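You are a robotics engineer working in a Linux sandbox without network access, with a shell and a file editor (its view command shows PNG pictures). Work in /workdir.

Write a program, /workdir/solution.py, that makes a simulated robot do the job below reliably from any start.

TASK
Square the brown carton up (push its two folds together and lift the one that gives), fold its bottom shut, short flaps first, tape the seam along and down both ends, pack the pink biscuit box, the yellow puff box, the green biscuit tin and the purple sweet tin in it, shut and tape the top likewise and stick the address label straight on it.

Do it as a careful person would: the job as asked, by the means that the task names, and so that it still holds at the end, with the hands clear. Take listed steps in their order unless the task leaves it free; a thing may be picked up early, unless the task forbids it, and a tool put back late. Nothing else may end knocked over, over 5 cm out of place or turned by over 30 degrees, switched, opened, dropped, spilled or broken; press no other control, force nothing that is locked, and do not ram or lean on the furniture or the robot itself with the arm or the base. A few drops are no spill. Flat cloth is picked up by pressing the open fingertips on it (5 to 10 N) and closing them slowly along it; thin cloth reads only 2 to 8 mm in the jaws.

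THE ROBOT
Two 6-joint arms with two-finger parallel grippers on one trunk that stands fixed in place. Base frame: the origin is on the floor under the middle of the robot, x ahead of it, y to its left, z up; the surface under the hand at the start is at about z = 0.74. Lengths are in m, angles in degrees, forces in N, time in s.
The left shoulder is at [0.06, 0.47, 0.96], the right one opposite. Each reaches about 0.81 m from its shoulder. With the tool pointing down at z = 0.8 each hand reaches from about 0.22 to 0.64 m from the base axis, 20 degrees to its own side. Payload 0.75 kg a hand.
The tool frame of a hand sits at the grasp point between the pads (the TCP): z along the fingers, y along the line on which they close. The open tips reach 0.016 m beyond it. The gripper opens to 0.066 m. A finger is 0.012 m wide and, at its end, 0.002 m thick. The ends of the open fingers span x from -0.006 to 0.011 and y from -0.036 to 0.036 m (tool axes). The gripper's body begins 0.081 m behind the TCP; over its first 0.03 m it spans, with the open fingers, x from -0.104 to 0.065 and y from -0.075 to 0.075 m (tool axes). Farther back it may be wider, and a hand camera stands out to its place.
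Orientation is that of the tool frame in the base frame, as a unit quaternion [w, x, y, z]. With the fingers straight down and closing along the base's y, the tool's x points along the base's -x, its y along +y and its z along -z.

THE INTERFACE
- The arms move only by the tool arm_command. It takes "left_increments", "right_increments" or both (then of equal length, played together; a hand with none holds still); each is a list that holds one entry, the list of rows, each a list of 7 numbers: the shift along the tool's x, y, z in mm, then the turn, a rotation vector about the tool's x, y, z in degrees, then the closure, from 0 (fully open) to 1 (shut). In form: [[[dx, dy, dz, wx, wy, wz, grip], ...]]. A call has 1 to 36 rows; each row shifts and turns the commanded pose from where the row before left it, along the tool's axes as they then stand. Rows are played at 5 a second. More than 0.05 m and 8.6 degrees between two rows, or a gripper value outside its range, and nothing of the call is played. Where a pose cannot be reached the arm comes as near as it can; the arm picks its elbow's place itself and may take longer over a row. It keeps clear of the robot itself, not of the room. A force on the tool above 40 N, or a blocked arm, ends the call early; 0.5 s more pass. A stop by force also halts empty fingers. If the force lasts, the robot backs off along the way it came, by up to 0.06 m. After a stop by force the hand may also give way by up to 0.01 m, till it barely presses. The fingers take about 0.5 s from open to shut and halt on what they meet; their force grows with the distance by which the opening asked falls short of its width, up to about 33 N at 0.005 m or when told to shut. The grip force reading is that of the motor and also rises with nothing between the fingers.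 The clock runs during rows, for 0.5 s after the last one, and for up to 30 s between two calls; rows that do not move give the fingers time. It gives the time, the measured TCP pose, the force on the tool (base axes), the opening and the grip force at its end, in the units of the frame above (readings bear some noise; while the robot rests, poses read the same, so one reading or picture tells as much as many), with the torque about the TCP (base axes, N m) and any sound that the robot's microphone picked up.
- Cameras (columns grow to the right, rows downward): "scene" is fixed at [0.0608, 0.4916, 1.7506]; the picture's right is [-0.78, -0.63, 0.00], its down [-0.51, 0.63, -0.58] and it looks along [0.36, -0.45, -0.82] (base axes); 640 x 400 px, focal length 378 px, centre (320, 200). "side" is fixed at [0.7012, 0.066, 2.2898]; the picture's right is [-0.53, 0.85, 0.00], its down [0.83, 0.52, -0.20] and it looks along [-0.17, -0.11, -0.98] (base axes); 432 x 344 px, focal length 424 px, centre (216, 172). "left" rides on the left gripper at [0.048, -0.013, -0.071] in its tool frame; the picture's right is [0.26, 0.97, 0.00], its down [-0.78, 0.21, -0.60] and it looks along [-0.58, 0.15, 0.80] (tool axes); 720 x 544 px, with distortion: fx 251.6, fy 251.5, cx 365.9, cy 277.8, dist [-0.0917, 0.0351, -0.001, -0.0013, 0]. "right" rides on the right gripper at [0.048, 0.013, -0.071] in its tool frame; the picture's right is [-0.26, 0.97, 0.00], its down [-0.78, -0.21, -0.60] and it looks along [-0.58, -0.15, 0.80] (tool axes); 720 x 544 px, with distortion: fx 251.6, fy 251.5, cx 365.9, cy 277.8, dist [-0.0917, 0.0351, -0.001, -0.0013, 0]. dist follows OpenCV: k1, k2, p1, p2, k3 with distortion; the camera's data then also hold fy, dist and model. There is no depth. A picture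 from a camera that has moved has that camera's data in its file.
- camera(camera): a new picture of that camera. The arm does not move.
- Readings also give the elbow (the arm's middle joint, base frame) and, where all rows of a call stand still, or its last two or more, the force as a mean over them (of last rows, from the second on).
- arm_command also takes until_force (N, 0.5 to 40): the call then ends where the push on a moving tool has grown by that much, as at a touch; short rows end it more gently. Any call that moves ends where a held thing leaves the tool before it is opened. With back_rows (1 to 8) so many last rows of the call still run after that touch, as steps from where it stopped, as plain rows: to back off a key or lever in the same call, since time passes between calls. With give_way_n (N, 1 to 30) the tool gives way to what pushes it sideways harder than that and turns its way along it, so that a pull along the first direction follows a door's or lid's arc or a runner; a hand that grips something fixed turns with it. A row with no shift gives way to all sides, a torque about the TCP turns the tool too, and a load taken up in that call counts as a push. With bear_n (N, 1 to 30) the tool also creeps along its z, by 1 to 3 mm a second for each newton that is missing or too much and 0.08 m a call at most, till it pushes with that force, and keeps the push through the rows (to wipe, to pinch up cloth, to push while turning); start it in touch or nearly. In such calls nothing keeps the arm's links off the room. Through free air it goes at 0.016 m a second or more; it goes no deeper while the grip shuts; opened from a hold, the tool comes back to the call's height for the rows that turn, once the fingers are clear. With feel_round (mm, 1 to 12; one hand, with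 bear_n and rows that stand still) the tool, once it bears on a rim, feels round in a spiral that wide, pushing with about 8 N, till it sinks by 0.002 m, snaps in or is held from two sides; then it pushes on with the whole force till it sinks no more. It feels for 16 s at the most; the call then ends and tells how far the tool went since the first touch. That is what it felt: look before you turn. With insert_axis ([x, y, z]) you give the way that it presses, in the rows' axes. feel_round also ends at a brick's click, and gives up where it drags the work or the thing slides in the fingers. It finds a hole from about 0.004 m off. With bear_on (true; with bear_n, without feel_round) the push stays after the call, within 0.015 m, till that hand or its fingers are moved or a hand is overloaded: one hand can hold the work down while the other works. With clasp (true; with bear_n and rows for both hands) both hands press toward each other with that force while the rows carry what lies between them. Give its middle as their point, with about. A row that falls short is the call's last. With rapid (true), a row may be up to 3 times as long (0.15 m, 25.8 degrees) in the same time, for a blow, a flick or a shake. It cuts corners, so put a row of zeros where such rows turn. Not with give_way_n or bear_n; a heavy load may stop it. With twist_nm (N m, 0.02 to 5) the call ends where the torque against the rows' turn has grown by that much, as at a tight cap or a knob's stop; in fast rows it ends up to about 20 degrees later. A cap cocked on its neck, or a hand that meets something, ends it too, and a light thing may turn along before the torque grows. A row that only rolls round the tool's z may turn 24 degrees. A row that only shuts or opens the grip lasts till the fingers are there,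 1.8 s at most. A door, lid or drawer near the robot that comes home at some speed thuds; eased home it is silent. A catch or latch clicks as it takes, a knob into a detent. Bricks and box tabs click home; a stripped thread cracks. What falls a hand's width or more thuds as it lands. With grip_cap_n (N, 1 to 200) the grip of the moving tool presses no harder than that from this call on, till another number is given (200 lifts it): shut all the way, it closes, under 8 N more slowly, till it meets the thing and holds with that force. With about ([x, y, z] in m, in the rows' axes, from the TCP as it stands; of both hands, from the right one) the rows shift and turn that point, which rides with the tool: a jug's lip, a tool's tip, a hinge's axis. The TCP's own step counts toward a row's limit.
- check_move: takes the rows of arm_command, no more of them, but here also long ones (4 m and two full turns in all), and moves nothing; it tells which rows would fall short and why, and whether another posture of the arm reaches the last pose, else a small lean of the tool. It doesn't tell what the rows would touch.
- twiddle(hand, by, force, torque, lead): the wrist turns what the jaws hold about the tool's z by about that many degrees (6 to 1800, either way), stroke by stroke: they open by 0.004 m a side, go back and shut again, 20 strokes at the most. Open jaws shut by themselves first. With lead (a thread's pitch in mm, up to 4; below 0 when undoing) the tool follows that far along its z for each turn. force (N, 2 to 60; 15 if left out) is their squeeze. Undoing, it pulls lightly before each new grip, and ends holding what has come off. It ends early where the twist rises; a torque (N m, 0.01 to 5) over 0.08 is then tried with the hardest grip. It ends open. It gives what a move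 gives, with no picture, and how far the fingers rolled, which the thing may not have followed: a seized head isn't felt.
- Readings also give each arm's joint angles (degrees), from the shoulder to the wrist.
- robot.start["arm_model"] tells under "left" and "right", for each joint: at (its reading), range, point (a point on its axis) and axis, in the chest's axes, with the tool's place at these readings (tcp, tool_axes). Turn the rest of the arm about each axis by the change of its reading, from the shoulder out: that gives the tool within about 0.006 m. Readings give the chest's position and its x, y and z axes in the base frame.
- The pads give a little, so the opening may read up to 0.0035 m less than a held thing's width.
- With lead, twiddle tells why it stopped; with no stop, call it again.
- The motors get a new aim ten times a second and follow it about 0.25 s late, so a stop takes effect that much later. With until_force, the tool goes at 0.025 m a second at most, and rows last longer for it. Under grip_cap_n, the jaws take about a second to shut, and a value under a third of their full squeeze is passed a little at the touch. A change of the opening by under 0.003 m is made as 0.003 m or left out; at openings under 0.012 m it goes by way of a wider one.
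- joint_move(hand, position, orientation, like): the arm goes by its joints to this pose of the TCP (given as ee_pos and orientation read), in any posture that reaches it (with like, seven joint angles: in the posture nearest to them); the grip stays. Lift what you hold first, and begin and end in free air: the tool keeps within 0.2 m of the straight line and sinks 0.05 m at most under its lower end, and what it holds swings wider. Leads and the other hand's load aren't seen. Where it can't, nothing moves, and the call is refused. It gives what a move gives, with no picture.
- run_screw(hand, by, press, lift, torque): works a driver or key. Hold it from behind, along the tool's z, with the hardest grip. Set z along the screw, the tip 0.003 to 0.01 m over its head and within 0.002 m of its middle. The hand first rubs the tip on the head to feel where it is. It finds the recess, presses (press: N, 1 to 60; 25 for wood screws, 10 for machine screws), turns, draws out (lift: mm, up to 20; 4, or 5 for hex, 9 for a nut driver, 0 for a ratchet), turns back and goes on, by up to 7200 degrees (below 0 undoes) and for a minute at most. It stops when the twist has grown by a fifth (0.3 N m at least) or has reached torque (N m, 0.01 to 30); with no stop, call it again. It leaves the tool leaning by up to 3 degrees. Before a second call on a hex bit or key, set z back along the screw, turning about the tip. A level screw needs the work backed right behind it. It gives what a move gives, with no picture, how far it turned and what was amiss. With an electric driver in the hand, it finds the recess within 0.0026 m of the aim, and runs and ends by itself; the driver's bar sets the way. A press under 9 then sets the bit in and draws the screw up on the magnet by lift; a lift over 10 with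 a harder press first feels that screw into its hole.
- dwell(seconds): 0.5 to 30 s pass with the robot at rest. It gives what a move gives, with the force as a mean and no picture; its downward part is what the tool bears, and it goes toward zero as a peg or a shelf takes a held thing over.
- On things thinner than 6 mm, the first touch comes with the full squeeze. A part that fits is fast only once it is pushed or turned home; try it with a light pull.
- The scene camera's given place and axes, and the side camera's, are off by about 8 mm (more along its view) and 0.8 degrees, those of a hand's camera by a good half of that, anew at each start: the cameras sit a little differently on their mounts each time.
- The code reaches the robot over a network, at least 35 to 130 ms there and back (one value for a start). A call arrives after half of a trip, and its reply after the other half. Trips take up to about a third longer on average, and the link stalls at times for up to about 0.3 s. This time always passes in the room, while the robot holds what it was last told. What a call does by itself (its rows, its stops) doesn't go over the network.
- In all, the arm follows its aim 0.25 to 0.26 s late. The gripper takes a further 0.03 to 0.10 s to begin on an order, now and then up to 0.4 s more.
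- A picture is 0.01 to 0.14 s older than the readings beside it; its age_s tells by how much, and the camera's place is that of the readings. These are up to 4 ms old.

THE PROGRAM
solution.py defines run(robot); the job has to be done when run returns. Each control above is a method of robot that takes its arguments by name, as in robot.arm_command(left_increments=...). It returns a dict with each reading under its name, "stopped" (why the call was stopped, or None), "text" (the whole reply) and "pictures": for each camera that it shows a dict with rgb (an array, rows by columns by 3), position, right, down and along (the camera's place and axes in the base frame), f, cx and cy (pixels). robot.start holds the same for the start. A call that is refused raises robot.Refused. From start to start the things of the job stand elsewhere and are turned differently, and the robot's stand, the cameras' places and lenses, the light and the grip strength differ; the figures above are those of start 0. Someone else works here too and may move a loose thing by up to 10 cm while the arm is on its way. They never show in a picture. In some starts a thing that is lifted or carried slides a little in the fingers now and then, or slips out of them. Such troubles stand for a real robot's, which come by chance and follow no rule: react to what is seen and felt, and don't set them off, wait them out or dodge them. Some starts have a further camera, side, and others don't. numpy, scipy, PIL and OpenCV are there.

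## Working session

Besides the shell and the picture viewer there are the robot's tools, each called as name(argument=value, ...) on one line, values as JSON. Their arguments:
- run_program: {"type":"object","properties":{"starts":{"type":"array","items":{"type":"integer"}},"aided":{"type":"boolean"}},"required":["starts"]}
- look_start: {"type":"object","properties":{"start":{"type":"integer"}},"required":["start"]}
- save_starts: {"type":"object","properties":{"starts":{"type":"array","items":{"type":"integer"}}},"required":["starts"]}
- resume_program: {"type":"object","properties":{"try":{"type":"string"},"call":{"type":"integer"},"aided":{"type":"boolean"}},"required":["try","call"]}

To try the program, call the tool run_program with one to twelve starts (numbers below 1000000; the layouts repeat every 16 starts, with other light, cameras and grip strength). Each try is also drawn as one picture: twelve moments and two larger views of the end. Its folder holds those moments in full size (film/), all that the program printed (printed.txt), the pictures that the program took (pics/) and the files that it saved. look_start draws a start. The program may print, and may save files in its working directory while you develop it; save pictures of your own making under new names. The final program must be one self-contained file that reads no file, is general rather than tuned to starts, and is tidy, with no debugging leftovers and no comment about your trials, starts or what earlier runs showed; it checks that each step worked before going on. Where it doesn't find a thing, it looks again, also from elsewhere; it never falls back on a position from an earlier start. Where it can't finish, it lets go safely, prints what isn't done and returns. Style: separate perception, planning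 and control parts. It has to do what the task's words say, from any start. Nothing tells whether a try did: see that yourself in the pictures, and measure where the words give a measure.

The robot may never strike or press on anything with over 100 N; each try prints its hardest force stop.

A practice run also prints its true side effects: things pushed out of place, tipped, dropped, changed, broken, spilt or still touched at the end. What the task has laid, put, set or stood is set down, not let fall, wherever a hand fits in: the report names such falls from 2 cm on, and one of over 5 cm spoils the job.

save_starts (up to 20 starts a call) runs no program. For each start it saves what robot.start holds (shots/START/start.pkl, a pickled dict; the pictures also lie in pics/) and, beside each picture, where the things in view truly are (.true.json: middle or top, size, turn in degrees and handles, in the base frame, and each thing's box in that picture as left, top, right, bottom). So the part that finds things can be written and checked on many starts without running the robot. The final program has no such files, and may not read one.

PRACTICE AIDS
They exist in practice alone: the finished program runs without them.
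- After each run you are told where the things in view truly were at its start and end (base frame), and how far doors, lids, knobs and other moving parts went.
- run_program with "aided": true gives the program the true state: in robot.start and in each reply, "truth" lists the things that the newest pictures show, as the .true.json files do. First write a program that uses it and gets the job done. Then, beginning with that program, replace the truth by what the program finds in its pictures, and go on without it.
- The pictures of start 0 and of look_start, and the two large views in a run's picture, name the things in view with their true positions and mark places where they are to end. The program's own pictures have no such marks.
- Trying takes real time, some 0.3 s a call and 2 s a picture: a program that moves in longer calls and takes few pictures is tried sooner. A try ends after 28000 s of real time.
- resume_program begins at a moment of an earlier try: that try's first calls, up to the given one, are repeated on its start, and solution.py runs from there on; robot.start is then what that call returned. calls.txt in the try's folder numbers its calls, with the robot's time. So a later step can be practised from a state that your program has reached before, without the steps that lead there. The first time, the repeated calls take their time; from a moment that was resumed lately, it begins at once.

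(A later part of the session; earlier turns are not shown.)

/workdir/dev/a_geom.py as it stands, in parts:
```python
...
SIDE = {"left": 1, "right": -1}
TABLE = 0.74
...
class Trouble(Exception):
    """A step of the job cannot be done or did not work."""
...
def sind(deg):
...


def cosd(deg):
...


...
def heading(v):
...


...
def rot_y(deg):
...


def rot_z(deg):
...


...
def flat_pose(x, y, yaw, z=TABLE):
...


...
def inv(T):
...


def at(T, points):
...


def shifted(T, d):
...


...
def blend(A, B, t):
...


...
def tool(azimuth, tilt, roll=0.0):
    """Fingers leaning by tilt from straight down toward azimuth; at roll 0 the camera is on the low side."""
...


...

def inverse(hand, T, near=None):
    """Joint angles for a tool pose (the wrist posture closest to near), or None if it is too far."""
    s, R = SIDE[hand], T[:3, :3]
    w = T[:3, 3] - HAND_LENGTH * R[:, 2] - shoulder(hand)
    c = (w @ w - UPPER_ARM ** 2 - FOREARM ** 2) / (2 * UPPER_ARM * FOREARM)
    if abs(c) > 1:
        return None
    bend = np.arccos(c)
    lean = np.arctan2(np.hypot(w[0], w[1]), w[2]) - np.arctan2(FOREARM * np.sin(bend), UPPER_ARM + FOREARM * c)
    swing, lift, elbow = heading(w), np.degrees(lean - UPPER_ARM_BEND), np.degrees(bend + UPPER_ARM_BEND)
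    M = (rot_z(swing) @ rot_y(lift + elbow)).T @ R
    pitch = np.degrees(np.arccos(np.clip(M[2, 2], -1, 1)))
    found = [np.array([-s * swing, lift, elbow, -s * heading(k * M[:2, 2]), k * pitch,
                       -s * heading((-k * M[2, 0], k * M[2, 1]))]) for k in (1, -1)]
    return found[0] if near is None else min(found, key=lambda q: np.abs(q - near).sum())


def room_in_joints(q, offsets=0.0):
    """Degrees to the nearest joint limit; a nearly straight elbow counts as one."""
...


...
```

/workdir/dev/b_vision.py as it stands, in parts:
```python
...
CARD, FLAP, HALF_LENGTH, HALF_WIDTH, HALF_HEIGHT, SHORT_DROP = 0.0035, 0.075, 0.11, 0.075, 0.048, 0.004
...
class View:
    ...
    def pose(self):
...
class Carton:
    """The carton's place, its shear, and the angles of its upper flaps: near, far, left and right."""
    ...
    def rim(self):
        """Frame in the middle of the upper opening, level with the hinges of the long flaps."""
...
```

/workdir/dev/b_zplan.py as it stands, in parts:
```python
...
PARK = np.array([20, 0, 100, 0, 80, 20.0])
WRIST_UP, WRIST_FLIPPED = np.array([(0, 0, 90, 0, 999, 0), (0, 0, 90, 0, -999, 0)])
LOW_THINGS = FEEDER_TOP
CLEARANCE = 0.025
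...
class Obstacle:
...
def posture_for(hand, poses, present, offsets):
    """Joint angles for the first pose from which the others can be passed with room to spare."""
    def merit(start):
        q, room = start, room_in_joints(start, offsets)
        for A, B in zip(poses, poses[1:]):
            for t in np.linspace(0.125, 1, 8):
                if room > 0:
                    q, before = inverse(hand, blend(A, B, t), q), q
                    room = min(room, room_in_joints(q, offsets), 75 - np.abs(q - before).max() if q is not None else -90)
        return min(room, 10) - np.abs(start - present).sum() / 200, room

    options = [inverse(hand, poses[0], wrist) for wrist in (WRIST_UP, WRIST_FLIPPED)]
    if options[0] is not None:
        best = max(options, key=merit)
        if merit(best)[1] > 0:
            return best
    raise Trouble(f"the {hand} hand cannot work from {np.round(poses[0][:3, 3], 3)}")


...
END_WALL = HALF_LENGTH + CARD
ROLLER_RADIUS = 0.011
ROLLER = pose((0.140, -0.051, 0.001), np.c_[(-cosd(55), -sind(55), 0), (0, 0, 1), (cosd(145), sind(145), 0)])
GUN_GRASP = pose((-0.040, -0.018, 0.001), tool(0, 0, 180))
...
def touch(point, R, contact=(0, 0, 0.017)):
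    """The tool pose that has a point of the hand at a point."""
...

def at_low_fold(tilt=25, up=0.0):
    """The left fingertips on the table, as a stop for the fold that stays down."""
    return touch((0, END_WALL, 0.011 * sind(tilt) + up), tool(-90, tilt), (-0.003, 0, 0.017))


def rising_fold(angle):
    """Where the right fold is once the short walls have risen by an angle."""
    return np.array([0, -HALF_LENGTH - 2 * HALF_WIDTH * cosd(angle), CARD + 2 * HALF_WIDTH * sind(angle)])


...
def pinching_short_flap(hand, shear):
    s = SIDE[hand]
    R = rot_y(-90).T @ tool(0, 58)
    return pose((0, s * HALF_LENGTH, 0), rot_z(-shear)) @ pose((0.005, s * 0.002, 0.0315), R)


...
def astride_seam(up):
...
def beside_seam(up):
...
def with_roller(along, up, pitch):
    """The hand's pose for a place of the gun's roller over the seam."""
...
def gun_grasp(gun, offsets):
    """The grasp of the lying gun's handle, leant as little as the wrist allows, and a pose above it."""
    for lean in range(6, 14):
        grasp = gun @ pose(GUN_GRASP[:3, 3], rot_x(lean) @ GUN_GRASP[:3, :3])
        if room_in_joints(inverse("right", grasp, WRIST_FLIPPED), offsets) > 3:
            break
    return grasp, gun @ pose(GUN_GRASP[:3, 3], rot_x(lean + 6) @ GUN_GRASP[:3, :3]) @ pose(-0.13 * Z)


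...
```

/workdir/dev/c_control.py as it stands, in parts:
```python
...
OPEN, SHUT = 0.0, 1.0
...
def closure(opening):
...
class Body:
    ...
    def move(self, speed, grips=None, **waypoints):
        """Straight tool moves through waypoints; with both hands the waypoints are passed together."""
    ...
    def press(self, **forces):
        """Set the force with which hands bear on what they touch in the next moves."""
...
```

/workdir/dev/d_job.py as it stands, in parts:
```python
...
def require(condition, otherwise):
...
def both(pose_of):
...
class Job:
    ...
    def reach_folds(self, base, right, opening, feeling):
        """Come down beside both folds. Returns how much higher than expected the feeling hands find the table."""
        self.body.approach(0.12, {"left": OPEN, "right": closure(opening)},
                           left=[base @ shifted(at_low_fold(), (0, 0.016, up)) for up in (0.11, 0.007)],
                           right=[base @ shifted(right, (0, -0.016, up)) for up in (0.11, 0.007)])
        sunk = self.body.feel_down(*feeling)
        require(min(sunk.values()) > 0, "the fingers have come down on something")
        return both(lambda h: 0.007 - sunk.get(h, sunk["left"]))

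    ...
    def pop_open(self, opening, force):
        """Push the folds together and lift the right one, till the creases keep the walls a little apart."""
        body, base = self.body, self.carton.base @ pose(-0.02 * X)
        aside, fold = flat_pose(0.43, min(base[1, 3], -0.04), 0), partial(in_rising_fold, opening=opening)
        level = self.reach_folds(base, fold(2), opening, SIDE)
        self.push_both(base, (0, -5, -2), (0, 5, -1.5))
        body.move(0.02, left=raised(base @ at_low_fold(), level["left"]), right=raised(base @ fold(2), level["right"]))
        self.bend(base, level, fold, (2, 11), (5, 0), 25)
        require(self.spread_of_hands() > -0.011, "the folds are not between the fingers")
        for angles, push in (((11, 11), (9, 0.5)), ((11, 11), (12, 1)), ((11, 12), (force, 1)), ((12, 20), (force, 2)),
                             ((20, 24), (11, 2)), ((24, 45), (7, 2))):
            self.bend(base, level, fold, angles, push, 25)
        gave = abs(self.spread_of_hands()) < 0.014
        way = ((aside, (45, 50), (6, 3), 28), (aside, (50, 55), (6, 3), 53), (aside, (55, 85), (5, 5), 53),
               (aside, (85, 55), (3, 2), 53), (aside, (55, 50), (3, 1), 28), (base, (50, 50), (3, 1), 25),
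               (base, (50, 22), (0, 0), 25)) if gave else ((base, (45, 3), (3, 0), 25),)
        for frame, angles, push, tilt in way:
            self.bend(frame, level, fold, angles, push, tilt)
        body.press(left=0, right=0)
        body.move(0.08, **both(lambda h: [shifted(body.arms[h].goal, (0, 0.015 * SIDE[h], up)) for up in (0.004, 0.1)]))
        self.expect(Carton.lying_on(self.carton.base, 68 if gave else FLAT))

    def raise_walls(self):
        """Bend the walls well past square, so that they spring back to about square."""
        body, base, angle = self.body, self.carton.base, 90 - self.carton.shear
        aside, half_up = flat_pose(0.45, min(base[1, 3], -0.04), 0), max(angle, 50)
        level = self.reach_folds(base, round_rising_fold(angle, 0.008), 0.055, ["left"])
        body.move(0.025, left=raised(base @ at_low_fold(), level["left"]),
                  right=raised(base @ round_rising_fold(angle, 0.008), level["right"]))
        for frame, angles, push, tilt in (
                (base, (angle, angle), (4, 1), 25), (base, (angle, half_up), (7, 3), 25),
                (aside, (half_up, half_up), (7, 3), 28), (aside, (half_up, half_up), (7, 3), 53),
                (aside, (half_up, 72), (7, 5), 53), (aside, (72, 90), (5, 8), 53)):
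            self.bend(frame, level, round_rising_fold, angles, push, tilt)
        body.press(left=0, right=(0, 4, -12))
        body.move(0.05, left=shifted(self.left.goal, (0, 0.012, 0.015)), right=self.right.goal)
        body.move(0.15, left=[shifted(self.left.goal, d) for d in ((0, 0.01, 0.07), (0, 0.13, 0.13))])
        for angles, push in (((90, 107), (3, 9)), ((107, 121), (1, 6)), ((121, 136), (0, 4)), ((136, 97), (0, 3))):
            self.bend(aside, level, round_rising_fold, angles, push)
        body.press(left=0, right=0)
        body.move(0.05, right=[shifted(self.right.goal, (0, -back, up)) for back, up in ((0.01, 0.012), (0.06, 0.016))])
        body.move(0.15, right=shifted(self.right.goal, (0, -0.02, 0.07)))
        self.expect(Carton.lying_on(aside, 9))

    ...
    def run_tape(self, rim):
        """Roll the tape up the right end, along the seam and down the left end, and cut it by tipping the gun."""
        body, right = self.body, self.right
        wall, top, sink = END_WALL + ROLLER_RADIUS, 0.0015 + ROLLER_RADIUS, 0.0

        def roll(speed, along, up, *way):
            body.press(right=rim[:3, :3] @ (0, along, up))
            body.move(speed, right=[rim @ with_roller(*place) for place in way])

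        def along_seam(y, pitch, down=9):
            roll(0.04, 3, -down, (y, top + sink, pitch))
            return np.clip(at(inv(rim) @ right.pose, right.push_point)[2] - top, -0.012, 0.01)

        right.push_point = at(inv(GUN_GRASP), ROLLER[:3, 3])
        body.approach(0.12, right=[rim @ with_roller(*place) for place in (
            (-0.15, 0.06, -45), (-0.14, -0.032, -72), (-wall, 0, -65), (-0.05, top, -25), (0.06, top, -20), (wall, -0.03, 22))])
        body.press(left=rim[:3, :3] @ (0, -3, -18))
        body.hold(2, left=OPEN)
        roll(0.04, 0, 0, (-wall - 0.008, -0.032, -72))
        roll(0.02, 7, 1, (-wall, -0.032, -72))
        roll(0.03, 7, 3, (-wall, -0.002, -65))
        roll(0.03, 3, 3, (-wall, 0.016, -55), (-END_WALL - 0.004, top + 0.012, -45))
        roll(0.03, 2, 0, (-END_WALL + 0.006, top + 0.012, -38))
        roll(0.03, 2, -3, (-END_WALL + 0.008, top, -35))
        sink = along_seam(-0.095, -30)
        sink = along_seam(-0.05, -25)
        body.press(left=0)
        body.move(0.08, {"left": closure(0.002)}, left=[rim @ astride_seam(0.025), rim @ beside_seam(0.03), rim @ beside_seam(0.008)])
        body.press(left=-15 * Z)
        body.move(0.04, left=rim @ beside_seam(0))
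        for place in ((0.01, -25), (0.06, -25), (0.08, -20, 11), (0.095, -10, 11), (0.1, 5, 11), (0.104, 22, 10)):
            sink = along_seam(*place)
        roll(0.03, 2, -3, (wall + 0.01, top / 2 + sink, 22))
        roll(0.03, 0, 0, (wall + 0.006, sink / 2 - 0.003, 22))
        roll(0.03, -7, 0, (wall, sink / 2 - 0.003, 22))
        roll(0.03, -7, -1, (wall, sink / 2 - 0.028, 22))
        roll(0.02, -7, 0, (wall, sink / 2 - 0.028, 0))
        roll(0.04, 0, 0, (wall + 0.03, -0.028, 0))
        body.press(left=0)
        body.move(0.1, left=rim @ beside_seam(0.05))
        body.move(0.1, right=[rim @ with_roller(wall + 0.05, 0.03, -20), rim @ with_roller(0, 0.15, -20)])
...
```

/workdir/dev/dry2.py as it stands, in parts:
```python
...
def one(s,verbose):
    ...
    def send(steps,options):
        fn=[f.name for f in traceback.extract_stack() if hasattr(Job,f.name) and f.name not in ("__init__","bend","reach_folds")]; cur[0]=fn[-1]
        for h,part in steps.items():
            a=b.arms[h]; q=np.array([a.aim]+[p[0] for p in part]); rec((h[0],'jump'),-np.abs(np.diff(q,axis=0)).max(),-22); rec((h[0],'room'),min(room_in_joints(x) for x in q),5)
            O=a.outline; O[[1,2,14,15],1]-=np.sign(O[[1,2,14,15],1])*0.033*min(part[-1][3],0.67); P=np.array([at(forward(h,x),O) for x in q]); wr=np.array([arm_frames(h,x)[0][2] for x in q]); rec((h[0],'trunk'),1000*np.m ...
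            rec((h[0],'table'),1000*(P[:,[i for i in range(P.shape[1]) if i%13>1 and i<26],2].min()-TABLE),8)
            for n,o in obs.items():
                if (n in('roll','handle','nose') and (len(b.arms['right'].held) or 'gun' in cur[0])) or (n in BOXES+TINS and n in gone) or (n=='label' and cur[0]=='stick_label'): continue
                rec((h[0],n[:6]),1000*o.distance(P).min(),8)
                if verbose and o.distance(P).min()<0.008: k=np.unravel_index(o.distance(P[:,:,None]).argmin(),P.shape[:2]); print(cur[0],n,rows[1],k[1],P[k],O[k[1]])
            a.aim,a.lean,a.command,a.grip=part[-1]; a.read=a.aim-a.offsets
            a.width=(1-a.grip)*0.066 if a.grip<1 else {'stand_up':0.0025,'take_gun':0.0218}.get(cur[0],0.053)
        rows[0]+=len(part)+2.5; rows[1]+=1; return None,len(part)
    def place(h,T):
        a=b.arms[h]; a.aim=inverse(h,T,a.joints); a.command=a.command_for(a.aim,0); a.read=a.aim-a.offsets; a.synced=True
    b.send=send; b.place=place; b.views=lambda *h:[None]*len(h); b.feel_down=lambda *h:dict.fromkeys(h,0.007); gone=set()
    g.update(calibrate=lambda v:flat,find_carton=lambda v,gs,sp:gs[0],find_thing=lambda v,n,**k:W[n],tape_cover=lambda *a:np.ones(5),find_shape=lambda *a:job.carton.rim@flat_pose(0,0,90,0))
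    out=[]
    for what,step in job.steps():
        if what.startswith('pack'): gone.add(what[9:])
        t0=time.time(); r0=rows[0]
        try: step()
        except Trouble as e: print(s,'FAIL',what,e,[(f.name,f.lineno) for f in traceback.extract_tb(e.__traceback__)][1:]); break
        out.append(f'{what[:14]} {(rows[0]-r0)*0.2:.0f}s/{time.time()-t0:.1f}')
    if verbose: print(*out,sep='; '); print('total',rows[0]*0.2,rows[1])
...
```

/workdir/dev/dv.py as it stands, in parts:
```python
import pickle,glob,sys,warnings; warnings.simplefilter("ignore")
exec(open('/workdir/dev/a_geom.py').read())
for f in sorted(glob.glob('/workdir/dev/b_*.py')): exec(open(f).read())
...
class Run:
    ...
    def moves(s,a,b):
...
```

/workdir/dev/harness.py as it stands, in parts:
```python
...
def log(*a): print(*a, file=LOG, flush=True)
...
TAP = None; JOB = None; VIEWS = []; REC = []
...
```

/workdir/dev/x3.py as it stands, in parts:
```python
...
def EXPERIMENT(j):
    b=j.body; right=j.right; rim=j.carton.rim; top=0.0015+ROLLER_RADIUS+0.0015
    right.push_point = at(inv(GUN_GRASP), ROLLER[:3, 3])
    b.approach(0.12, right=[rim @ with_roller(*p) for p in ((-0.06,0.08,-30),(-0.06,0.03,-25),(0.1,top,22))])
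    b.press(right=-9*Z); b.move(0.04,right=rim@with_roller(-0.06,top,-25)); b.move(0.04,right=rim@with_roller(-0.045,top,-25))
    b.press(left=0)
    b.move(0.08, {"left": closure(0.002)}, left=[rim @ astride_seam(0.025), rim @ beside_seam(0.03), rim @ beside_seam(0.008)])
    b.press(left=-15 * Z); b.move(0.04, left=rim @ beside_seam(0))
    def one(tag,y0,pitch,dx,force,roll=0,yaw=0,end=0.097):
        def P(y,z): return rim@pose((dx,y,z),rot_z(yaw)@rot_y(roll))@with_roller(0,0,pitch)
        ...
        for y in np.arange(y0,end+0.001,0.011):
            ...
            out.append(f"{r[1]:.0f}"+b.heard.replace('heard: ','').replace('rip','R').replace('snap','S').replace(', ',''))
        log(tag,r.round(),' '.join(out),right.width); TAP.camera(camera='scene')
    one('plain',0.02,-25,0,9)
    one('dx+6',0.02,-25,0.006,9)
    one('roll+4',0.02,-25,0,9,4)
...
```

View /workdir/v/a.png

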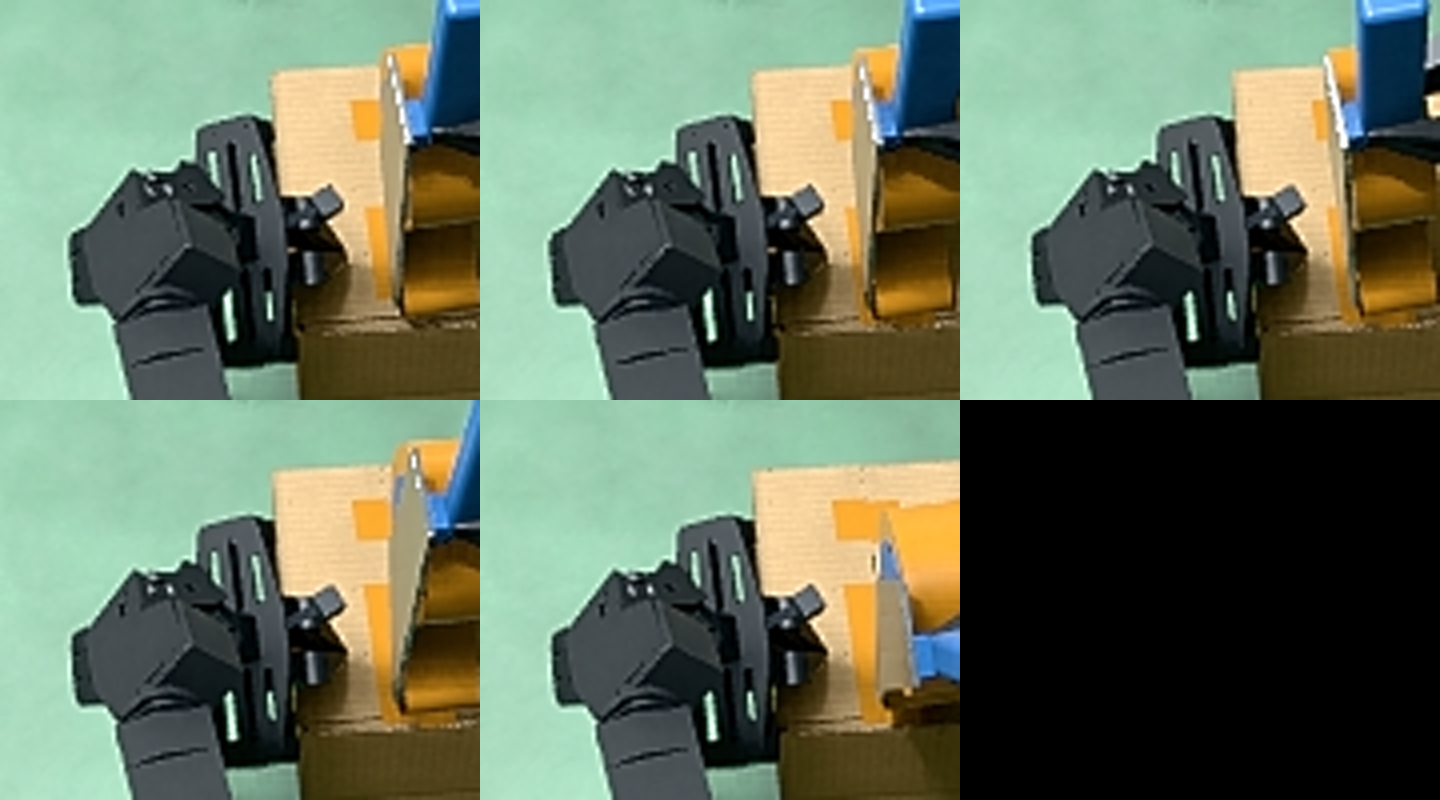

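```bash
cd /workdir/dev; python3 - <<'E'
s=open('x3.py').read()
s=s[:s.index("    one('plain'")].replace("TAP.camera(camera='scene')","TAP.camera(camera='scene') if tag=='pic' else 0").replace("log(tag,","log(tag,y0,pitch,dx,force,roll,yaw,").replace("0.011):","0.01):")
s+='''    for dx in (0,-0.006,-0.003,0.003,0.006,0.012,0): one('',0.04,-25,dx,9,end=0.1)
    for dx in (0,0.006,0.012): one('',0.04,0,dx,9,end=0.1)
    for f in (6,13): one('',0.04,-25,0,f,end=0.1)
    for roll in (-4,4): one('',0.04,0,0,9,roll,end=0.1)
    for yaw in (-4,4): one('',0.04,0,0,9,0,yaw,end=0.1)
    one('pic',0.04,-40,0,9,end=0.1); log(TAP.truth['blue tape gun'])
'''
open('x3.py','w').write(s)
E
./mk x3.py
```

```text
(no output)
```

resume_program(try="092_start0", call=247, aided=true)

```text
start 0: the program ran to its end; ended at 550 s after 143 calls; force stops 0; side effects: post carton back bottom is still touched; post gun is still touched; post gun does not stay where it was left; picture: runs/094_start0/film.png
truly, at the start (base frame, m): brown carton middle [0.378, -0.036, 0.742], turned -94.0 degrees; pink biscuit box middle [0.341, 0.322, 0.766], turned -27.0 degrees; brown carton inside top [0.336, -0.033, 0.818], turned -94.0 degrees; yellow puff box middle [0.384, 0.407, 0.766], turned -27.0 degrees; green biscuit tin middle [0.437, 0.273, 0.766], turned -27.0 degrees; purple sweet tin middle [0.481, 0.359, 0.766], turned -27.0 degrees; address label middle [0.613, -0.431, 0.815], turned -90.0 degrees; brown carton left bottom flap middle [0.299, 0.005, 0.748], turned to 0.0 degrees (shut 90.0, open 0.0); brown carton front bottom flap middle [0.292, -0.029, 0.742], turned to 0.0 degrees (shut 90.0, open 0.0); brown carton left wall middle [0.381, -0.001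, 0.748], turned to 2.0 degrees (shut 90.0, open 0.0); brown carton back bottom flap middle [0.281, -0.179, 0.751], turned to 0.0 degrees (shut 90.0, open 0.0); brown carton back wall middle [0.367, -0.185, 0.751], turned to 178.0 degrees (shut 90.0, open 0.0); order board middle [0.403, 0.344, 0.744], turned -27.0 degrees; brown carton left top flap middle [0.463, -0.007, 0.748], turned to 0.0 degrees (shut 90.0, open 0.0); brown carton front top flap middle [0.464, -0.042, 0.742], turned to 0.0 degrees (shut 90.0, open 0.0); brown carton back top flap middle [0.453, -0.192, 0.751], turned to 0.0 degrees (shut 90.0, open 0.0)
truly, at the end (base frame, m): brown carton middle [0.368, -0.074, 0.864], turned -45.0 degrees; pink biscuit box middle [0.341, 0.322, 0.766], turned -27.0 degrees; brown carton inside top [0.422, -0.019, 0.906], turned -45.0 degrees; yellow puff box middle [0.384, 0.407, 0.766], turned -27.0 degrees; green biscuit tin middle [0.437, 0.273, 0.766], turned -27.0 degrees; purple sweet tin middle [0.481, 0.359, 0.766], turned -27.0 degrees; address label middle [0.613, -0.431, 0.815], turned -90.0 degrees; brown carton left bottom flap middle [0.37, 0.031, 0.904], turned to 95.7 degrees (shut 90.0, open 0.0); brown carton back bottom flap middle [0.452, 0.006, 0.912], turned to 90.6 degrees (shut 90.0, open 0.0); blue tape gun middle [0.377, 0.012, 1.046], turned 158.0 degrees; brown carton back wall middle [0.479, 0.033, 0.864], turned to 91.7 degrees (shut 90.0, open 0.0); brown carton left wall middle [0.344, 0.058, 0.864], turned to 88.3 degrees (shut 90.0, open 0.0); brown carton front bottom flap middle [0.395, -0.046, 0.912], turned to 90.5 degrees (shut 90.0, open 0.0); brown carton right bottom flap middle [0.477, -0.072, 0.903], turned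 to 97.7 degrees (shut 90.0, open 0.0); brown carton back top flap middle [0.478, 0.032, 0.778], turned to 2.4 degrees (shut 90.0, open 0.0); brown carton left top flap middle [0.344, 0.058, 0.782], turned to -0.0 degrees (shut 90.0, open 0.0)
truly, parts that move: brown carton left bottom flap turns from 90 (shut) to 0 (open) degrees: 0 at the start, 0 to 95.8 on the way, 95.7 at the end; brown carton front bottom flap turns from 90 (shut) to 0 (open) degrees: 0 at the start, 0 to 90.6 on the way, 90.5 at the end; brown carton left wall turns from 90 (shut) to 0 (open) degrees: 2 at the start, 2 to 88.4 on the way, 88.3 at the end; brown carton back bottom flap turns from 90 (shut) to 0 (open) degrees: 0 at the start, 0 to 90.6 on the way, 90.6 at the end; brown carton back wall turns from 90 (shut) to 0 (open) degrees: 178 at the start, 91.6 to 178 on the way, 91.7 at the end; brown carton left top flap turns from 90 (shut) to 0 (open) degrees: 0 at the start, 0 to 0 on the way, -0 at the end; brown carton front top flap turns from 90 (shut) to 0 (open) degrees: 0 at the start, 0 to 0 on the way, 0 at the end; brown carton back top flap turns from 90 (shut) to 0 (open) degrees: 0 at the start, 0 to 4.2 on the way, 2.4 at the end
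```

```bash
cd /workdir/dev; W=400 ./lg | grep -v heard
```

```text
094_start0/
 0.04 -25 0 9 0 0 [ -1. 107. 13.] 49R 55 66R 76 85R 94 107R 0.0217
 0.04 -25 -0.006 9 0 0 [ -7. 107. 13.] 48 55 65 75 85 94 107 0.0217
 0.04 -25 -0.003 9 0 0 [ -3. 103. 13.] 49SR 56 65R 75 84 94 103 0.0217
 0.04 -25 0.003 9 0 0 [ 5. 103. 13.] 48R 54 64R 74 84R 94 103R 0.0217
 0.04 -25 0.006 9 0 0 [ 8. 101. 13.] 47SR 53 64R 74 83R 92 101R 0.0217
 0.04 -25 0.012 9 0 0 [ 15. 101. 13.] 47SR 53 63R 72 82R 92 101R 0.0217
 0.04 -25 0 9 0 0 [ 2. 103. 13.] 46SR 51 62R 73 81R 91 103R 0.0217
 0.04 0 0 9 0 0 [-1. 98. 11.] 47R 49 59 69R 78 90R 98 0.0217
 0.04 0 0.006 9 0 0 [ 5. 98. 11.] 46R 48 58 68R 79 88R 98 0.0217
 0.04 0 0.012 9 0 0 [11. 99. 11.] 44R 47 58 68R 77 88R 99 0.0217
 0.04 -25 0 6 0 0 [ 1. 104. 13.] 47SR 54 66R 74 84R 95 104R 0.0217
 0.04 -25 0 13 0 0 [ 4. 98. 16.] 41SR 49R 57 67R 77 87R 98 0.0217
 0.04 0 0 9 -4 0 [-0. 98. 13.] 45R 47 56R 67 77 86 98 0.0217
 0.04 0 0 9 4 0 [ 0. 96. 14.] 43 46 56 67 77 88 96 0.0217
 0.04 0 0 9 0 -4 [-1. 98. 14.] 44 46 58 65 77 89 98 0.0217
 0.04 0 0 9 0 4 [ 0. 98. 13.] 47 49 59 66 78 88 98 0.0217
pic 0.04 -40 0 9 0 0 [ -7. 124. 4.] 50 62R 72 83R 94R 104 124 0.0217
{'name': 'blue tape gun', 'centre': [0.377, 0.012, 1.046], 'size': [0.307, 0.125, 0.058], 'yaw': 158.0, 'tilt': 87, 'foot_top_z': [0.884, 1.209], 'handles': [[0.377, 0.018, 1.141]], 'at': 550.0}
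end 390 550.0 mid [ 0.424 -0.02 0.864] yaw 45.0 tilt 90 bbf=91 btf=2 fbf=90 lbf=96 lw=88 rbf=98 
```

```bash
cd /workdir/dev; ./mk 'RESUME="/workdir/runs/091_start0/state_247.pkl"
FILM=("run_tape",); FILM_CAMS=("scene",); FILM_FROM=240; LAST_CALL=275
def EXPERIMENT(j):
    snap("0"); j.run_tape(j.carton.rim)'
```

```text
(no output)
```

resume_program(try="092_start0", call=247, aided=true)

```text
start 0: the program ran to its end; ended at 399 s after 29 calls; force stops 0; side effects: post carton back bottom is still touched; post gun is still touched; picture: runs/095_start0/film.png
truly, at the start (base frame, m): brown carton middle [0.378, -0.036, 0.742], turned -94.0 degrees; pink biscuit box middle [0.341, 0.322, 0.766], turned -27.0 degrees; brown carton inside top [0.336, -0.033, 0.818], turned -94.0 degrees; yellow puff box middle [0.384, 0.407, 0.766], turned -27.0 degrees; green biscuit tin middle [0.437, 0.273, 0.766], turned -27.0 degrees; purple sweet tin middle [0.481, 0.359, 0.766], turned -27.0 degrees; address label middle [0.613, -0.431, 0.815], turned -90.0 degrees; brown carton left bottom flap middle [0.299, 0.005, 0.748], turned to 0.0 degrees (shut 90.0, open 0.0); brown carton front bottom flap middle [0.292, -0.029, 0.742], turned to 0.0 degrees (shut 90.0, open 0.0); brown carton left wall middle [0.381, -0.001, 0.748], turned to 2.0 degrees (shut 90.0, open 0.0); brown carton back bottom flap middle [0.281, -0.179, 0.751], turned to 0.0 degrees (shut 90.0, open 0.0); brown carton back wall middle [0.367, -0.185, 0.751], turned to 178.0 degrees (shut 90.0, open 0.0); order board middle [0.403, 0.344, 0.744], turned -27.0 degrees; brown carton left top flap middle [0.463, -0.007, 0.748], turned to 0.0 degrees (shut 90.0, open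 0.0); brown carton front top flap middle [0.464, -0.042, 0.742], turned to 0.0 degrees (shut 90.0, open 0.0); brown carton back top flap middle [0.453, -0.192, 0.751], turned to 0.0 degrees (shut 90.0, open 0.0)
truly, at the end (base frame, m): brown carton middle [0.37, -0.068, 0.864], turned -46.0 degrees; pink biscuit box middle [0.341, 0.322, 0.766], turned -27.0 degrees; brown carton inside top [0.425, -0.015, 0.906], turned -46.0 degrees; yellow puff box middle [0.384, 0.407, 0.766], turned -27.0 degrees; green biscuit tin middle [0.437, 0.273, 0.766], turned -27.0 degrees; purple sweet tin middle [0.481, 0.359, 0.766], turned -27.0 degrees; address label middle [0.613, -0.431, 0.815], turned -90.0 degrees; brown carton left bottom flap middle [0.375, 0.037, 0.904], turned to 96.3 degrees (shut 90.0, open 0.0); brown carton back bottom flap middle [0.456, 0.01, 0.912], turned to 90.5 degrees (shut 90.0, open 0.0); blue tape gun middle [0.425, -0.029, 1.074], turned -36.0 degrees; brown carton back wall middle [0.483, 0.036, 0.864], turned to 91.6 degrees (shut 90.0, open 0.0); brown carton left wall middle [0.349, 0.065, 0.864], turned to 88.4 degrees (shut 90.0, open 0.0); brown carton front bottom flap middle [0.398, -0.041, 0.912], turned to 90.6 degrees (shut 90.0, open 0.0); brown carton right bottom flap middle [0.479, -0.068, 0.904], turned to 95.6 degrees (shut 90.0, open 0.0); brown carton left top flap middle [0.349, 0.064, 0.781], turned to -0.0 degrees (shut 90.0, open 0.0); brown carton back top flap middle [0.482, 0.035, 0.778], turned to 3.1 degrees (shut 90.0, open 0.0)
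truly, parts that move: brown carton left bottom flap turns from 90 (shut) to 0 (open) degrees: 0 at the start, 0 to 96.3 on the way, 96.3 at the end; brown carton front bottom flap turns from 90 (shut) to 0 (open) degrees: 0 at the start, 0 to 90.6 on the way, 90.6 at the end; brown carton left wall turns from 90 (shut) to 0 (open) degrees: 2 at the start, 2 to 88.4 on the way, 88.4 at the end; brown carton back bottom flap turns from 90 (shut) to 0 (open) degrees: 0 at the start, 0 to 90.5 on the way, 90.5 at the end; brown carton back wall turns from 90 (shut) to 0 (open) degrees: 178 at the start, 91.6 to 178 on the way, 91.6 at the end; brown carton left top flap turns from 90 (shut) to 0 (open) degrees: 0 at the start, 0 to 0 on the way, -0 at the end; brown carton front top flap turns from 90 (shut) to 0 (open) degrees: 0 at the start, 0 to 0 on the way, 0 at the end; brown carton back top flap turns from 90 (shut) to 0 (open) degrees: 0 at the start, 0 to 3.5 on the way, 3.1 at the end
```

```bash
cd /workdir/dev; grep snap /workdir/runs/095*/log.txt | cut -c1-130; python3 - <<'E'
exec(open('dv.py').read())
R=Run('095'); R.moves(248,276)
E
```

```text
    snap 248 0 mid [ 0.42  -0.026  0.864] yaw 47.0 tilt 90 bbf=90 btf~1 bw=92 fbf=90 ftf~1 lbf=96 ltf=-0 lw=88 rbf=96 rtf~0 rw=88 
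    snap 250 run_tape mid [ 0.42  -0.026  0.864] yaw 47.0 tilt 90 bbf=90 btf~1 bw=92 fbf=90 ftf~1 lbf=96 ltf=-0 lw=88 rbf=96 rtf~0
    snap 252 run_tape mid [ 0.42  -0.026  0.864] yaw 47.0 tilt 90 bbf=90 btf~1 bw=92 fbf=90 ftf~1 lbf=96 ltf=-0 lw=88 rbf=96 rtf~0
    snap 254 run_tape mid [ 0.42  -0.026  0.864] yaw 47.0 tilt 90 bbf=90 btf~1 bw=92 fbf=90 ftf~1 lbf=96 ltf=-0 lw=88 rbf=96 rtf~0
    snap 256 run_tape mid [ 0.42  -0.026  0.864] yaw 47.0 tilt 90 bbf=90 btf~1 bw=92 fbf=90 ftf~1 lbf=96 ltf=-0 lw=88 rbf=96 rtf~0
    snap 258 run_tape mid [ 0.42  -0.026  0.864] yaw 47.0 tilt 90 bbf=90 btf~1 bw=92 fbf=90 ftf~1 lbf=96 ltf=-0 lw=88 rbf=96 rtf~0
    snap 260 run_tape mid [ 0.42  -0.026  0.864] yaw 47.0 tilt 90 bbf=90 btf~1 bw=92 fbf=90 ftf~1 lbf=96 ltf=-0 lw=88 rbf=96 rtf~0
    snap 262 run_tape mid [ 0.42  -0.026  0.864] yaw 47.0 tilt 90 bbf=90 btf~1 bw=92 fbf=90 ftf~1 lbf=96 ltf=-0 lw=88 rbf=96 rtf~0
    snap 264 run_tape mid [ 0.42  -0.026  0.864] yaw 47.0 tilt 90 bbf=90 btf~1 bw=92 fbf=90 ftf~1 lbf=96 ltf=-0 lw=88 rbf=96 rtf~0
    snap 266 run_tape mid [ 0.42  -0.026  0.864] yaw 47.0 tilt 90 bbf=90 btf~1 bw=92 fbf=91 ftf~1 lbf=96 ltf=-0 lw=88 rbf=96 rtf~0
    snap 268 run_tape mid [ 0.42  -0.026  0.864] yaw 47.0 tilt 90 bbf=90 btf~1 bw=92 fbf=91 ftf~1 lbf=96 ltf=-0 lw=88 rbf=96 rtf~0
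    snap 270 run_tape mid [ 0.42  -0.026  0.864] yaw 47.0 tilt 90 bbf=90 btf~1 bw=92 fbf=91 ftf~1 lbf=96 ltf=-0 lw=88 rbf=96 rtf~0
    snap 272 run_tape mid [ 0.428 -0.016  0.864] yaw 44.0 tilt 90 bbf=90 btf=4 bw=92 fbf=91 ftf~1 lbf=96 ltf=-0 lw=88 rbf=96 rtf~0
    snap 274 run_tape mid [ 0.426 -0.016  0.864] yaw 44.0 tilt 90 bbf=90 btf=3 bw=92 fbf=91 ftf~1 lbf=96 ltf=-0 lw=88 rbf=96 rtf~0
    snap 276 run_tape mid [ 0.426 -0.016  0.864] yaw 44.0 tilt 90 bbf=90 btf=3 bw=92 fbf=91 ftf~1 lbf=96 ltf=-0 lw=88 rbf=96 rtf~0
249 371 ('run_tape', 1562)  | r [ 0.571 -0.169  1.138] e[-6  3 -5] P[0 0 0] w0.0217
251 373 ('run_tape', 1562)  | r [ 0.62  -0.214  0.998] e[-2 -1 -6] P[0 0 0] w0.0217
253 374 ('run_tape', 1565)  | l [0.383 0.006 0.93 ] e[1 0 0] P[  2  -2 -18] w0.065
255 375 ('run_tape', 1566)  | r [ 0.617 -0.21   0.998] e[ 0 -2 -6] P[0 0 0] w0.0217
257 376 ('run_tape', 1567)  | r [ 0.606 -0.196  0.999] e[-4  7 -5] P[-5  5  1] w0.0217
259 379 ('run_tape', 1568)  | r [ 0.592 -0.18   1.044] e[-6 12 -5] P[-5  5  3] w0.022
261 383 ('run_tape', 1569)  | r [ 0.543 -0.134  1.109] e[-10  16   1] P[-2  2  3] w0.0217
263 385 ('run_tape', 1570)  | r [ 0.524 -0.12   1.11 ] e[-6  9 -5] P[-1  1  0] w0.0217
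265 386 ('run_tape', 1571)  | r [ 0.52  -0.116  1.11 ] e[-2  5  5] P[-1  1 -3] w0.0217
267 388 ('run_tape', 1572)  | r [ 0.496 -0.097  1.113] e[-5  7  6] P[-2  2 -9] w0.0217
269 390 ('run_tape', 1573)  | r [ 0.449 -0.054  1.114] e[-8  8  0] P[-2  2 -9] w0.0217
271 396 ('run_tape', 1575)  | l [0.418 0.063 0.933] e[-1 -1  0] P[0 0 0] w0.0025
273 397 ('run_tape', 1577)  | l [0.418 0.063 0.926] e[-2  0  1] P[  0   0 -15] w0.002
275 399 ('run_tape', 1579)  | r [ 0.404 -0.015  1.115] e[-9  7  1] P[-2  2 -9] w0.0217
```

```bash
cd /workdir/dev; cat > t.py <<'E'
exec(open('dv.py').read())
def test(x,y,yaw,shear,verbose=False):
    carton=Carton('lying',x,y,yaw,shear)
    standing = Carton.standing("bottom up", flat_pose(0.37, -0.015, 0), (0, 0, 0, 0))
    way = [blend(carton.middle, standing.middle, a / 90) for a in range(0, 91, 10)]
    for frame, a in zip(way, range(0, 91, 10)):
        frame[2, 3] = TABLE + 0.012 + (HALF_HEIGHT + FLAP) * sind(a) + (HALF_WIDTH + CARD) * cosd(a)
    pinch = both(lambda h: carton.rim @ pinching_short_flap(h, carton.shear))
    carry = both(lambda h: [frame @ pose(HALF_HEIGHT * Z) @ pinching_short_flap(h, 2) for frame in way + [standing.middle]])
    back = pose(-0.075 * Z)
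    for h in SIDE:
        P=[shifted(pinch[h] @ back, (0, 0.03 * SIDE[h], 0.09)), pinch[h] @ back, pinch[h],*carry[h]]
        for w in (WRIST_UP,WRIST_FLIPPED):
            q=inverse(h,P[0],w); out=[]
            for T in P:
                q=inverse(h,T,q); out.append(q)
            print(h,[int(room_in_joints(q)) for q in out])
            if verbose: print(np.array(out)[[0,1,2,3,6,9,13]].round().astype(int).tolist())
test(0.45,-0.059,2,15,True)
test(0.45,-0.02,0,9,True)
E
python3 t.py
```

```text
left [44, 29, 24, 30, 38, 43, 45, 46, 44, 37, 28, 18, 9, 11]
[[80, 26, 95, -62, 76, 100], [81, 40, 89, -64, 73, 108], [73, 45, 88, -70, 66, 109], [72, 40, 95, -75, 58, 124], [64, 24, 87, -30, 62, 77], [52, 30, 65, 1, 88, 51], [42, 49, 41, 22, 114, 45]]
left [28, 29, 24, 30, 38, 39, 24, 12, 2, -4, 3, -2, -11, -9]
[[80, 26, 95, 118, -76, -80], [81, 40, 89, 116, -73, -72], [73, 45, 88, 110, -66, -71], [72, 40, 95, 105, -58, -56], [64, 24, 87, 150, -62, -103], [52, 30, 65, -179, -88, -129], [42, 49, 41, -158, -114, -135]]
right [35, 38, 43, 45, 53, 46, 25, 10, 0, -2, 4, 4, -4, -2]
[[69, -7, 142, 93, -47, -37], [72, 15, 140, 77, -50, -11], [61, 27, 132, 64, -47, -5], [63, 25, 127, 80, -48, -30], [56, 9, 110, 150, -47, -106], [46, 19, 82, -178, -79, -133], [39, 41, 55, -159, -108, -137]]
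right [35, 38, 43, 45, 53, 46, 25, 10, 0, -2, 4, 4, -4, -2]
[[69, -7, 142, 93, -47, -37], [72, 15, 140, 77, -50, -11], [61, 27, 132, 64, -47, -5], [63, 25, 127, 80, -48, -30], [56, 9, 110, 150, -47, -106], [46, 19, 82, -178, -79, -133], [39, 41, 55, -159, -108, -137]]
left [54, 39, 32, 35, 43, 48, 50, 50, 47, 39, 29, 19, 9, 11]
[[78, 15, 111, -66, 68, 109], [79, 31, 106, -71, 64, 121], [70, 38, 103, -78, 58, 123], [70, 34, 107, -82, 54, 130], [62, 19, 94, -30, 57, 75], [51, 27, 69, 1, 86, 49], [42, 49, 41, 22, 114, 45]]
left [37, 39, 32, 35, 43, 41, 25, 12, 2, -4, 3, -1, -11, -9]
[[78, 15, 111, 114, -68, -71], [79, 31, 106, 109, -64, -59], [70, 38, 103, 102, -58, -57], [70, 34, 107, 98, -54, -50], [62, 19, 94, 150, -57, -105], [51, 27, 69, -179, -86, -131], [42, 49, 41, -158, -114, -135]]
right [42, 23, 19, 32, 49, 54, 57, 56, 53, 45, 35, 25, 16, 18]
[[75, 2, 130, -77, 55, 133], [76, 21, 127, -87, 54, 152], [66, 30, 120, -98, 49, 156], [67, 29, 118, -90, 51, 142], [59, 13, 104, -30, 51, 77], [48, 21, 79, 2, 81, 49], [39, 41, 55, 21, 108, 43]]
right [48, 49, 39, 40, 49, 44, 25, 11, 0, -2, 4, 4, -4, -2]
[[75, 2, 130, 103, -55, -47], [76, 21, 127, 93, -54, -28], [66, 30, 120, 82, -49, -24], [67, 29, 118, 90, -51, -38], [59, 13, 104, 150, -51, -103], [48, 21, 79, -178, -81, -131], [39, 41, 55, -159, -108, -137]]
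```

```bash
cd /workdir/dev; python3 - <<'E'
s=open('a_geom.py').read()
s=s.replace('''def inverse(hand, T, near=None):
    """Joint angles for a tool pose (the wrist posture closest to near), or None if it is too far."""''','''def postures(hand, T):
    """The joint angles for a tool pose, with the wrist plain and flipped; none if the pose is too far."""''')
s=s.replace('''    if abs(c) > 1:
        return None
''','''    if abs(c) > 1:
        return []
''')
s=s.replace('''    found = [np.array([-s * swing, lift, elbow, -s * heading(k * M[:2, 2]), k * pitch,
                       -s * heading((-k * M[2, 0], k * M[2, 1]))]) for k in (1, -1)]
    return found[0] if near is None else min(found, key=lambda q: np.abs(q - near).sum())
''','''    return [np.array([-s * swing, lift, elbow, -s * heading(k * M[:2, 2]), k * pitch,
                      -s * heading((-k * M[2, 0], k * M[2, 1]))]) for k in (1, -1)]


def inverse(hand, T, near):
    return min(postures(hand, T), key=lambda q: np.abs(q - near).sum(), default=None)
''')
open('a_geom.py','w').write(s)
s=open('b_zplan.py').read()
s=s.replace('''WRIST_UP, WRIST_FLIPPED = np.array([(0, 0, 90, 0, 999, 0), (0, 0, 90, 0, -999, 0)])
''','')
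s=s.replace('''    options = [inverse(hand, poses[0], wrist) for wrist in (WRIST_UP, WRIST_FLIPPED)]
    if options[0] is not None:
        best = max(options, key=merit)
        if merit(best)[1] > 0:
            return best
    raise Trouble(f"the {hand} hand cannot work from {np.round(poses[0][:3, 3], 3)}")
''','''    best = max(postures(hand, poses[0]), key=merit, default=None)
    if best is None or merit(best)[1] <= 0:
        raise Trouble(f"the {hand} hand cannot work from {np.round(poses[0][:3, 3], 3)}")
    return best
''')
s=s.replace('''if room_in_joints(inverse("right", grasp, WRIST_FLIPPED), offsets) > 3:''','''if any(room_in_joints(flipped, offsets) > 3 for flipped in postures("right", grasp)[1:]):''')
open('b_zplan.py','w').write(s)
E
grep -n "WRIST_\|inverse(" [a-d]_*.py | cut -c1-150
cat > t.py <<'E'
exec(open('dv.py').read())
def test(x,y,yaw,shear,tilt,k):
    def pinching_short_flap(hand, shear,k=1):
        s = SIDE[hand]
        R = rot_y(-90).T @ tool(0, tilt)
        return pose((0, s * HALF_LENGTH, 0), rot_z(-shear*k)) @ pose((0.005, s * 0.002, 0.0315), R)
    carton=Carton('lying',x,y,yaw,shear)
    standing = Carton.standing("bottom up", flat_pose(0.37, -0.015, 0), (0, 0, 0, 0))
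    way = [blend(carton.middle, standing.middle, a / 90) for a in range(0, 91, 10)]
    for frame, a in zip(way, range(0, 91, 10)):
        frame[2, 3] = TABLE + 0.012 + (HALF_HEIGHT + FLAP) * sind(a) + (HALF_WIDTH + CARD) * cosd(a)
    pinch = both(lambda h: carton.rim @ pinching_short_flap(h, carton.shear,k))
    carry = both(lambda h: [frame @ pose(HALF_HEIGHT * Z) @ pinching_short_flap(h, 2) for frame in way + [standing.middle]])
    back = pose(-0.075 * Z); h='right'
    P=[shifted(pinch[h] @ back, (0, 0.03 * SIDE[h], 0.09)), pinch[h] @ back, pinch[h],*carry[h]]
    q=postures(h,P[0])[0]; out=[]
    for T in P:
        q=inverse(h,T,q); out.append(q)
    print(x,y,yaw,shear,tilt,k,[int(room_in_joints(q)) for q in out],out[2].round())
for tilt in (50,58,66):
  for k in (1,0.5): test(0.45,-0.06,2,15,tilt,k)
test(0.45,-0.06,-3,17,52,0.5); test(0.44,-0.07,4,17,52,0.5);  test(0.46,-0.06,2,15,52,0.5)
E
python3 t.py
```

```text
a_geom.py:167:def inverse(hand, T, near):
b_zplan.py:40:                    q, before = inverse(hand, blend(A, B, t), q), q
c_control.py:83:            q = inverse(self.hand, T, q)
c_control.py:138:        q = inverse(hand, T, arm.joints)
0.45 -0.06 2 15 50 1 [38, 17, 6, 36, 55, 59, 59, 57, 50, 39, 28, 18, 8, 10] [  58.   23.  131. -114.   36.  168.]
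0.45 -0.06 2 15 50 0.5 [42, 32, 22, 36, 55, 59, 59, 57, 50, 39, 28, 18, 8, 10] [  59.   23.  128. -101.   38.  152.]
0.45 -0.06 2 15 58 1 [32, 5, 0, 25, 50, 59, 61, 60, 56, 46, 35, 25, 16, 18] [  61.   27.  132. -117.   47.  175.]
0.45 -0.06 2 15 58 0.5 [39, 18, 13, 25, 50, 59, 61, 60, 56, 46, 35, 25, 16, 18] [  62.   27.  129. -108.   47.  162.]
0.45 -0.06 2 15 66 1 [18, -2, -4, 16, 36, 56, 61, 61, 59, 53, 43, 33, 24, 26] [  64.   31.  131. -117.   58.  179.]
0.45 -0.06 2 15 66 0.5 [28, 9, 6, 16, 36, 56, 61, 61, 59, 53, 43, 33, 24, 26] [  65.   32.  129. -111.   58.  168.]
0.45 -0.06 -3 17 52 0.5 [45, 28, 21, 35, 54, 58, 59, 57, 51, 40, 29, 20, 10, 12] [ 63.  25. 126. -95.  43. 154.]
0.44 -0.07 4 17 52 0.5 [37, 23, 13, 30, 52, 59, 62, 59, 53, 41, 30, 20, 10, 12] [  59.   22.  133. -111.   39.  161.]
0.46 -0.06 2 15 52 0.5 [42, 28, 20, 34, 54, 58, 59, 57, 52, 40, 29, 20, 10, 12] [  58.   25.  127. -104.   39.  154.]
```

```bash
cd /workdir/dev; python3 - <<'E'
s=open('b_zplan.py').read()
old=s[s.index('def at_low_fold'):s.index('def rising_fold')]
new='''def at_low_fold(tilt=25, up=0.0):
    """The left fingertips, one on the table and one just above it, as a stop for the fold that stays down."""
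    edge = (0.0025, -STOP_OPENING / 2 - 0.002, 0.017)
    return touch((0, END_WALL, (STOP_OPENING + 0.004) * sind(tilt) + up), tool(-90, tilt, -90), edge)


'''
s=s.replace(old,new).replace('ROLLER_RADIUS = 0.011\n','STOP_OPENING = 0.005\nROLLER_RADIUS = 0.011\n')
s=s.replace("pose((0, s * HALF_LENGTH, 0), rot_z(-shear)) @","pose((0, s * HALF_LENGTH, 0), rot_z(-shear / 2)) @")
open('b_zplan.py','w').write(s)
s=open('d_job.py').read()
s=s.replace('{"left": OPEN, "right": closure(opening)},','{"left": closure(STOP_OPENING), "right": closure(opening)},')
s=s.replace('''((aside, (45, 50), (6, 3), 28), (aside, (50, 55), (6, 3), 53), (aside, (55, 85), (5, 5), 53),
               (aside, (85, 55), (3, 2), 53), (aside, (55, 50), (3, 1), 28), (base, (50, 50), (3, 1), 25),
               (base, (50, 22), (0, 0), 25))''','''((aside, (45, 50), (6, 3), 25), (aside, (50, 62), (6, 3), 38), (aside, (62, 85), (5, 5), 38),
               (aside, (85, 62), (3, 2), 38), (aside, (62, 50), (3, 1), 25), (base, (50, 50), (3, 1), 25),
               (base, (50, 22), (0, 0), 25))''')
s=s.replace('''(aside, (half_up, half_up), (7, 3), 28), (aside, (half_up, half_up), (7, 3), 53),
                (aside, (half_up, 72), (7, 5), 53), (aside, (72, 90), (5, 8), 53)):''','''(aside, (half_up, half_up), (7, 3), 25), (aside, (half_up, 72), (7, 5), 38), (aside, (72, 90), (5, 8), 38)):''')
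old=s[s.index('        def roll(speed, along, up, *way):'):s.index('        right.push_point = at(inv(GUN_GRASP), ROLLER[:3, 3])')]
new='''        def roll(speed, along, up, *way):
            body.press(right=rim[:3, :3] @ (0, along, up))
            body.move(speed, right=[rim @ shifted(with_roller(*place), -drift * X) for place in way])
            return at(inv(rim) @ right.pose, right.push_point)

        def along_seam(*way):
            nonlocal sink, drift
            for y, pitch, down in way:
                across, _, up = roll(0.04, 3, -down, (y, top + sink, pitch))
                require(up > (0.004 if y < 0.07 else -0.04), "the roller is not on top of the carton")
                sink, drift = np.clip(up - top, -0.012, 0.01), np.clip(drift + 0.7 * across, -0.008, 0.008)

'''
s=s.replace(old,new).replace("wall, top, sink = END_WALL + ROLLER_RADIUS, 0.0015 + ROLLER_RADIUS, 0.0","wall, top = END_WALL + ROLLER_RADIUS, 0.0015 + ROLLER_RADIUS\n        sink = drift = 0.0")
old=s[s.index('        sink = along_seam(-0.095, -30)'):s.index('        roll(0.03, 2, -3, (wall + 0.01')]
new='''        along_seam((-0.095, -30, 9), (-0.05, -25, 9))
        body.press(left=0)
        body.move(0.08, left=rim @ astride_seam(0.025))
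        body.move(0.08, {"left": closure(0.002)}, left=[rim @ beside_seam(0.03), rim @ beside_seam(0.008)])
        body.press(left=-15 * Z)
        body.move(0.04, left=rim @ beside_seam(0))
        along_seam((0.01, -25, 9), (0.06, -20, 9), (0.088, 0, 9), (0.103, 22, 8))
'''
s=s.replace(old,new)
open('d_job.py','w').write(s)
s=open('dry2.py').read()
s=s.replace("find_thing=lambda v,n,**k:W[n]","find_thing=lambda v,n,*a,**k:W[n]")
s=s.replace("""'take_gun':0.0218}""","""'take_gun':0.0218,'run_tape':0.0218,'roll':0.0218}""")
open('dry2.py','w').write(s)
E
time python3 dry2.py 2>&1 | tail -40
```

```text
take_gun r feeder {2: 2, 0: 6} 2
put_gun_back r room {1: 3, 2: 3, 3: 3, 4: 3, 6: 3} 16
stick_label r nose {0: 4, 7: 4} 2
take_gun r room {4: 4, 6: 4, 10: 4, 14: 4, 1: 5} 8
put_gun_back r feeder {2: 7} 1
pop_open r roll {5: -5} 1
turn_over l green  {5: 5} 1
turn_over r roll {5: -13, 13: 8} 2
run_tape r feeder {9: 6} 1
pop_open l green  {15: 8} 1
real	1m35.642s
user	1m31.856s
sys	0m0.464s
```

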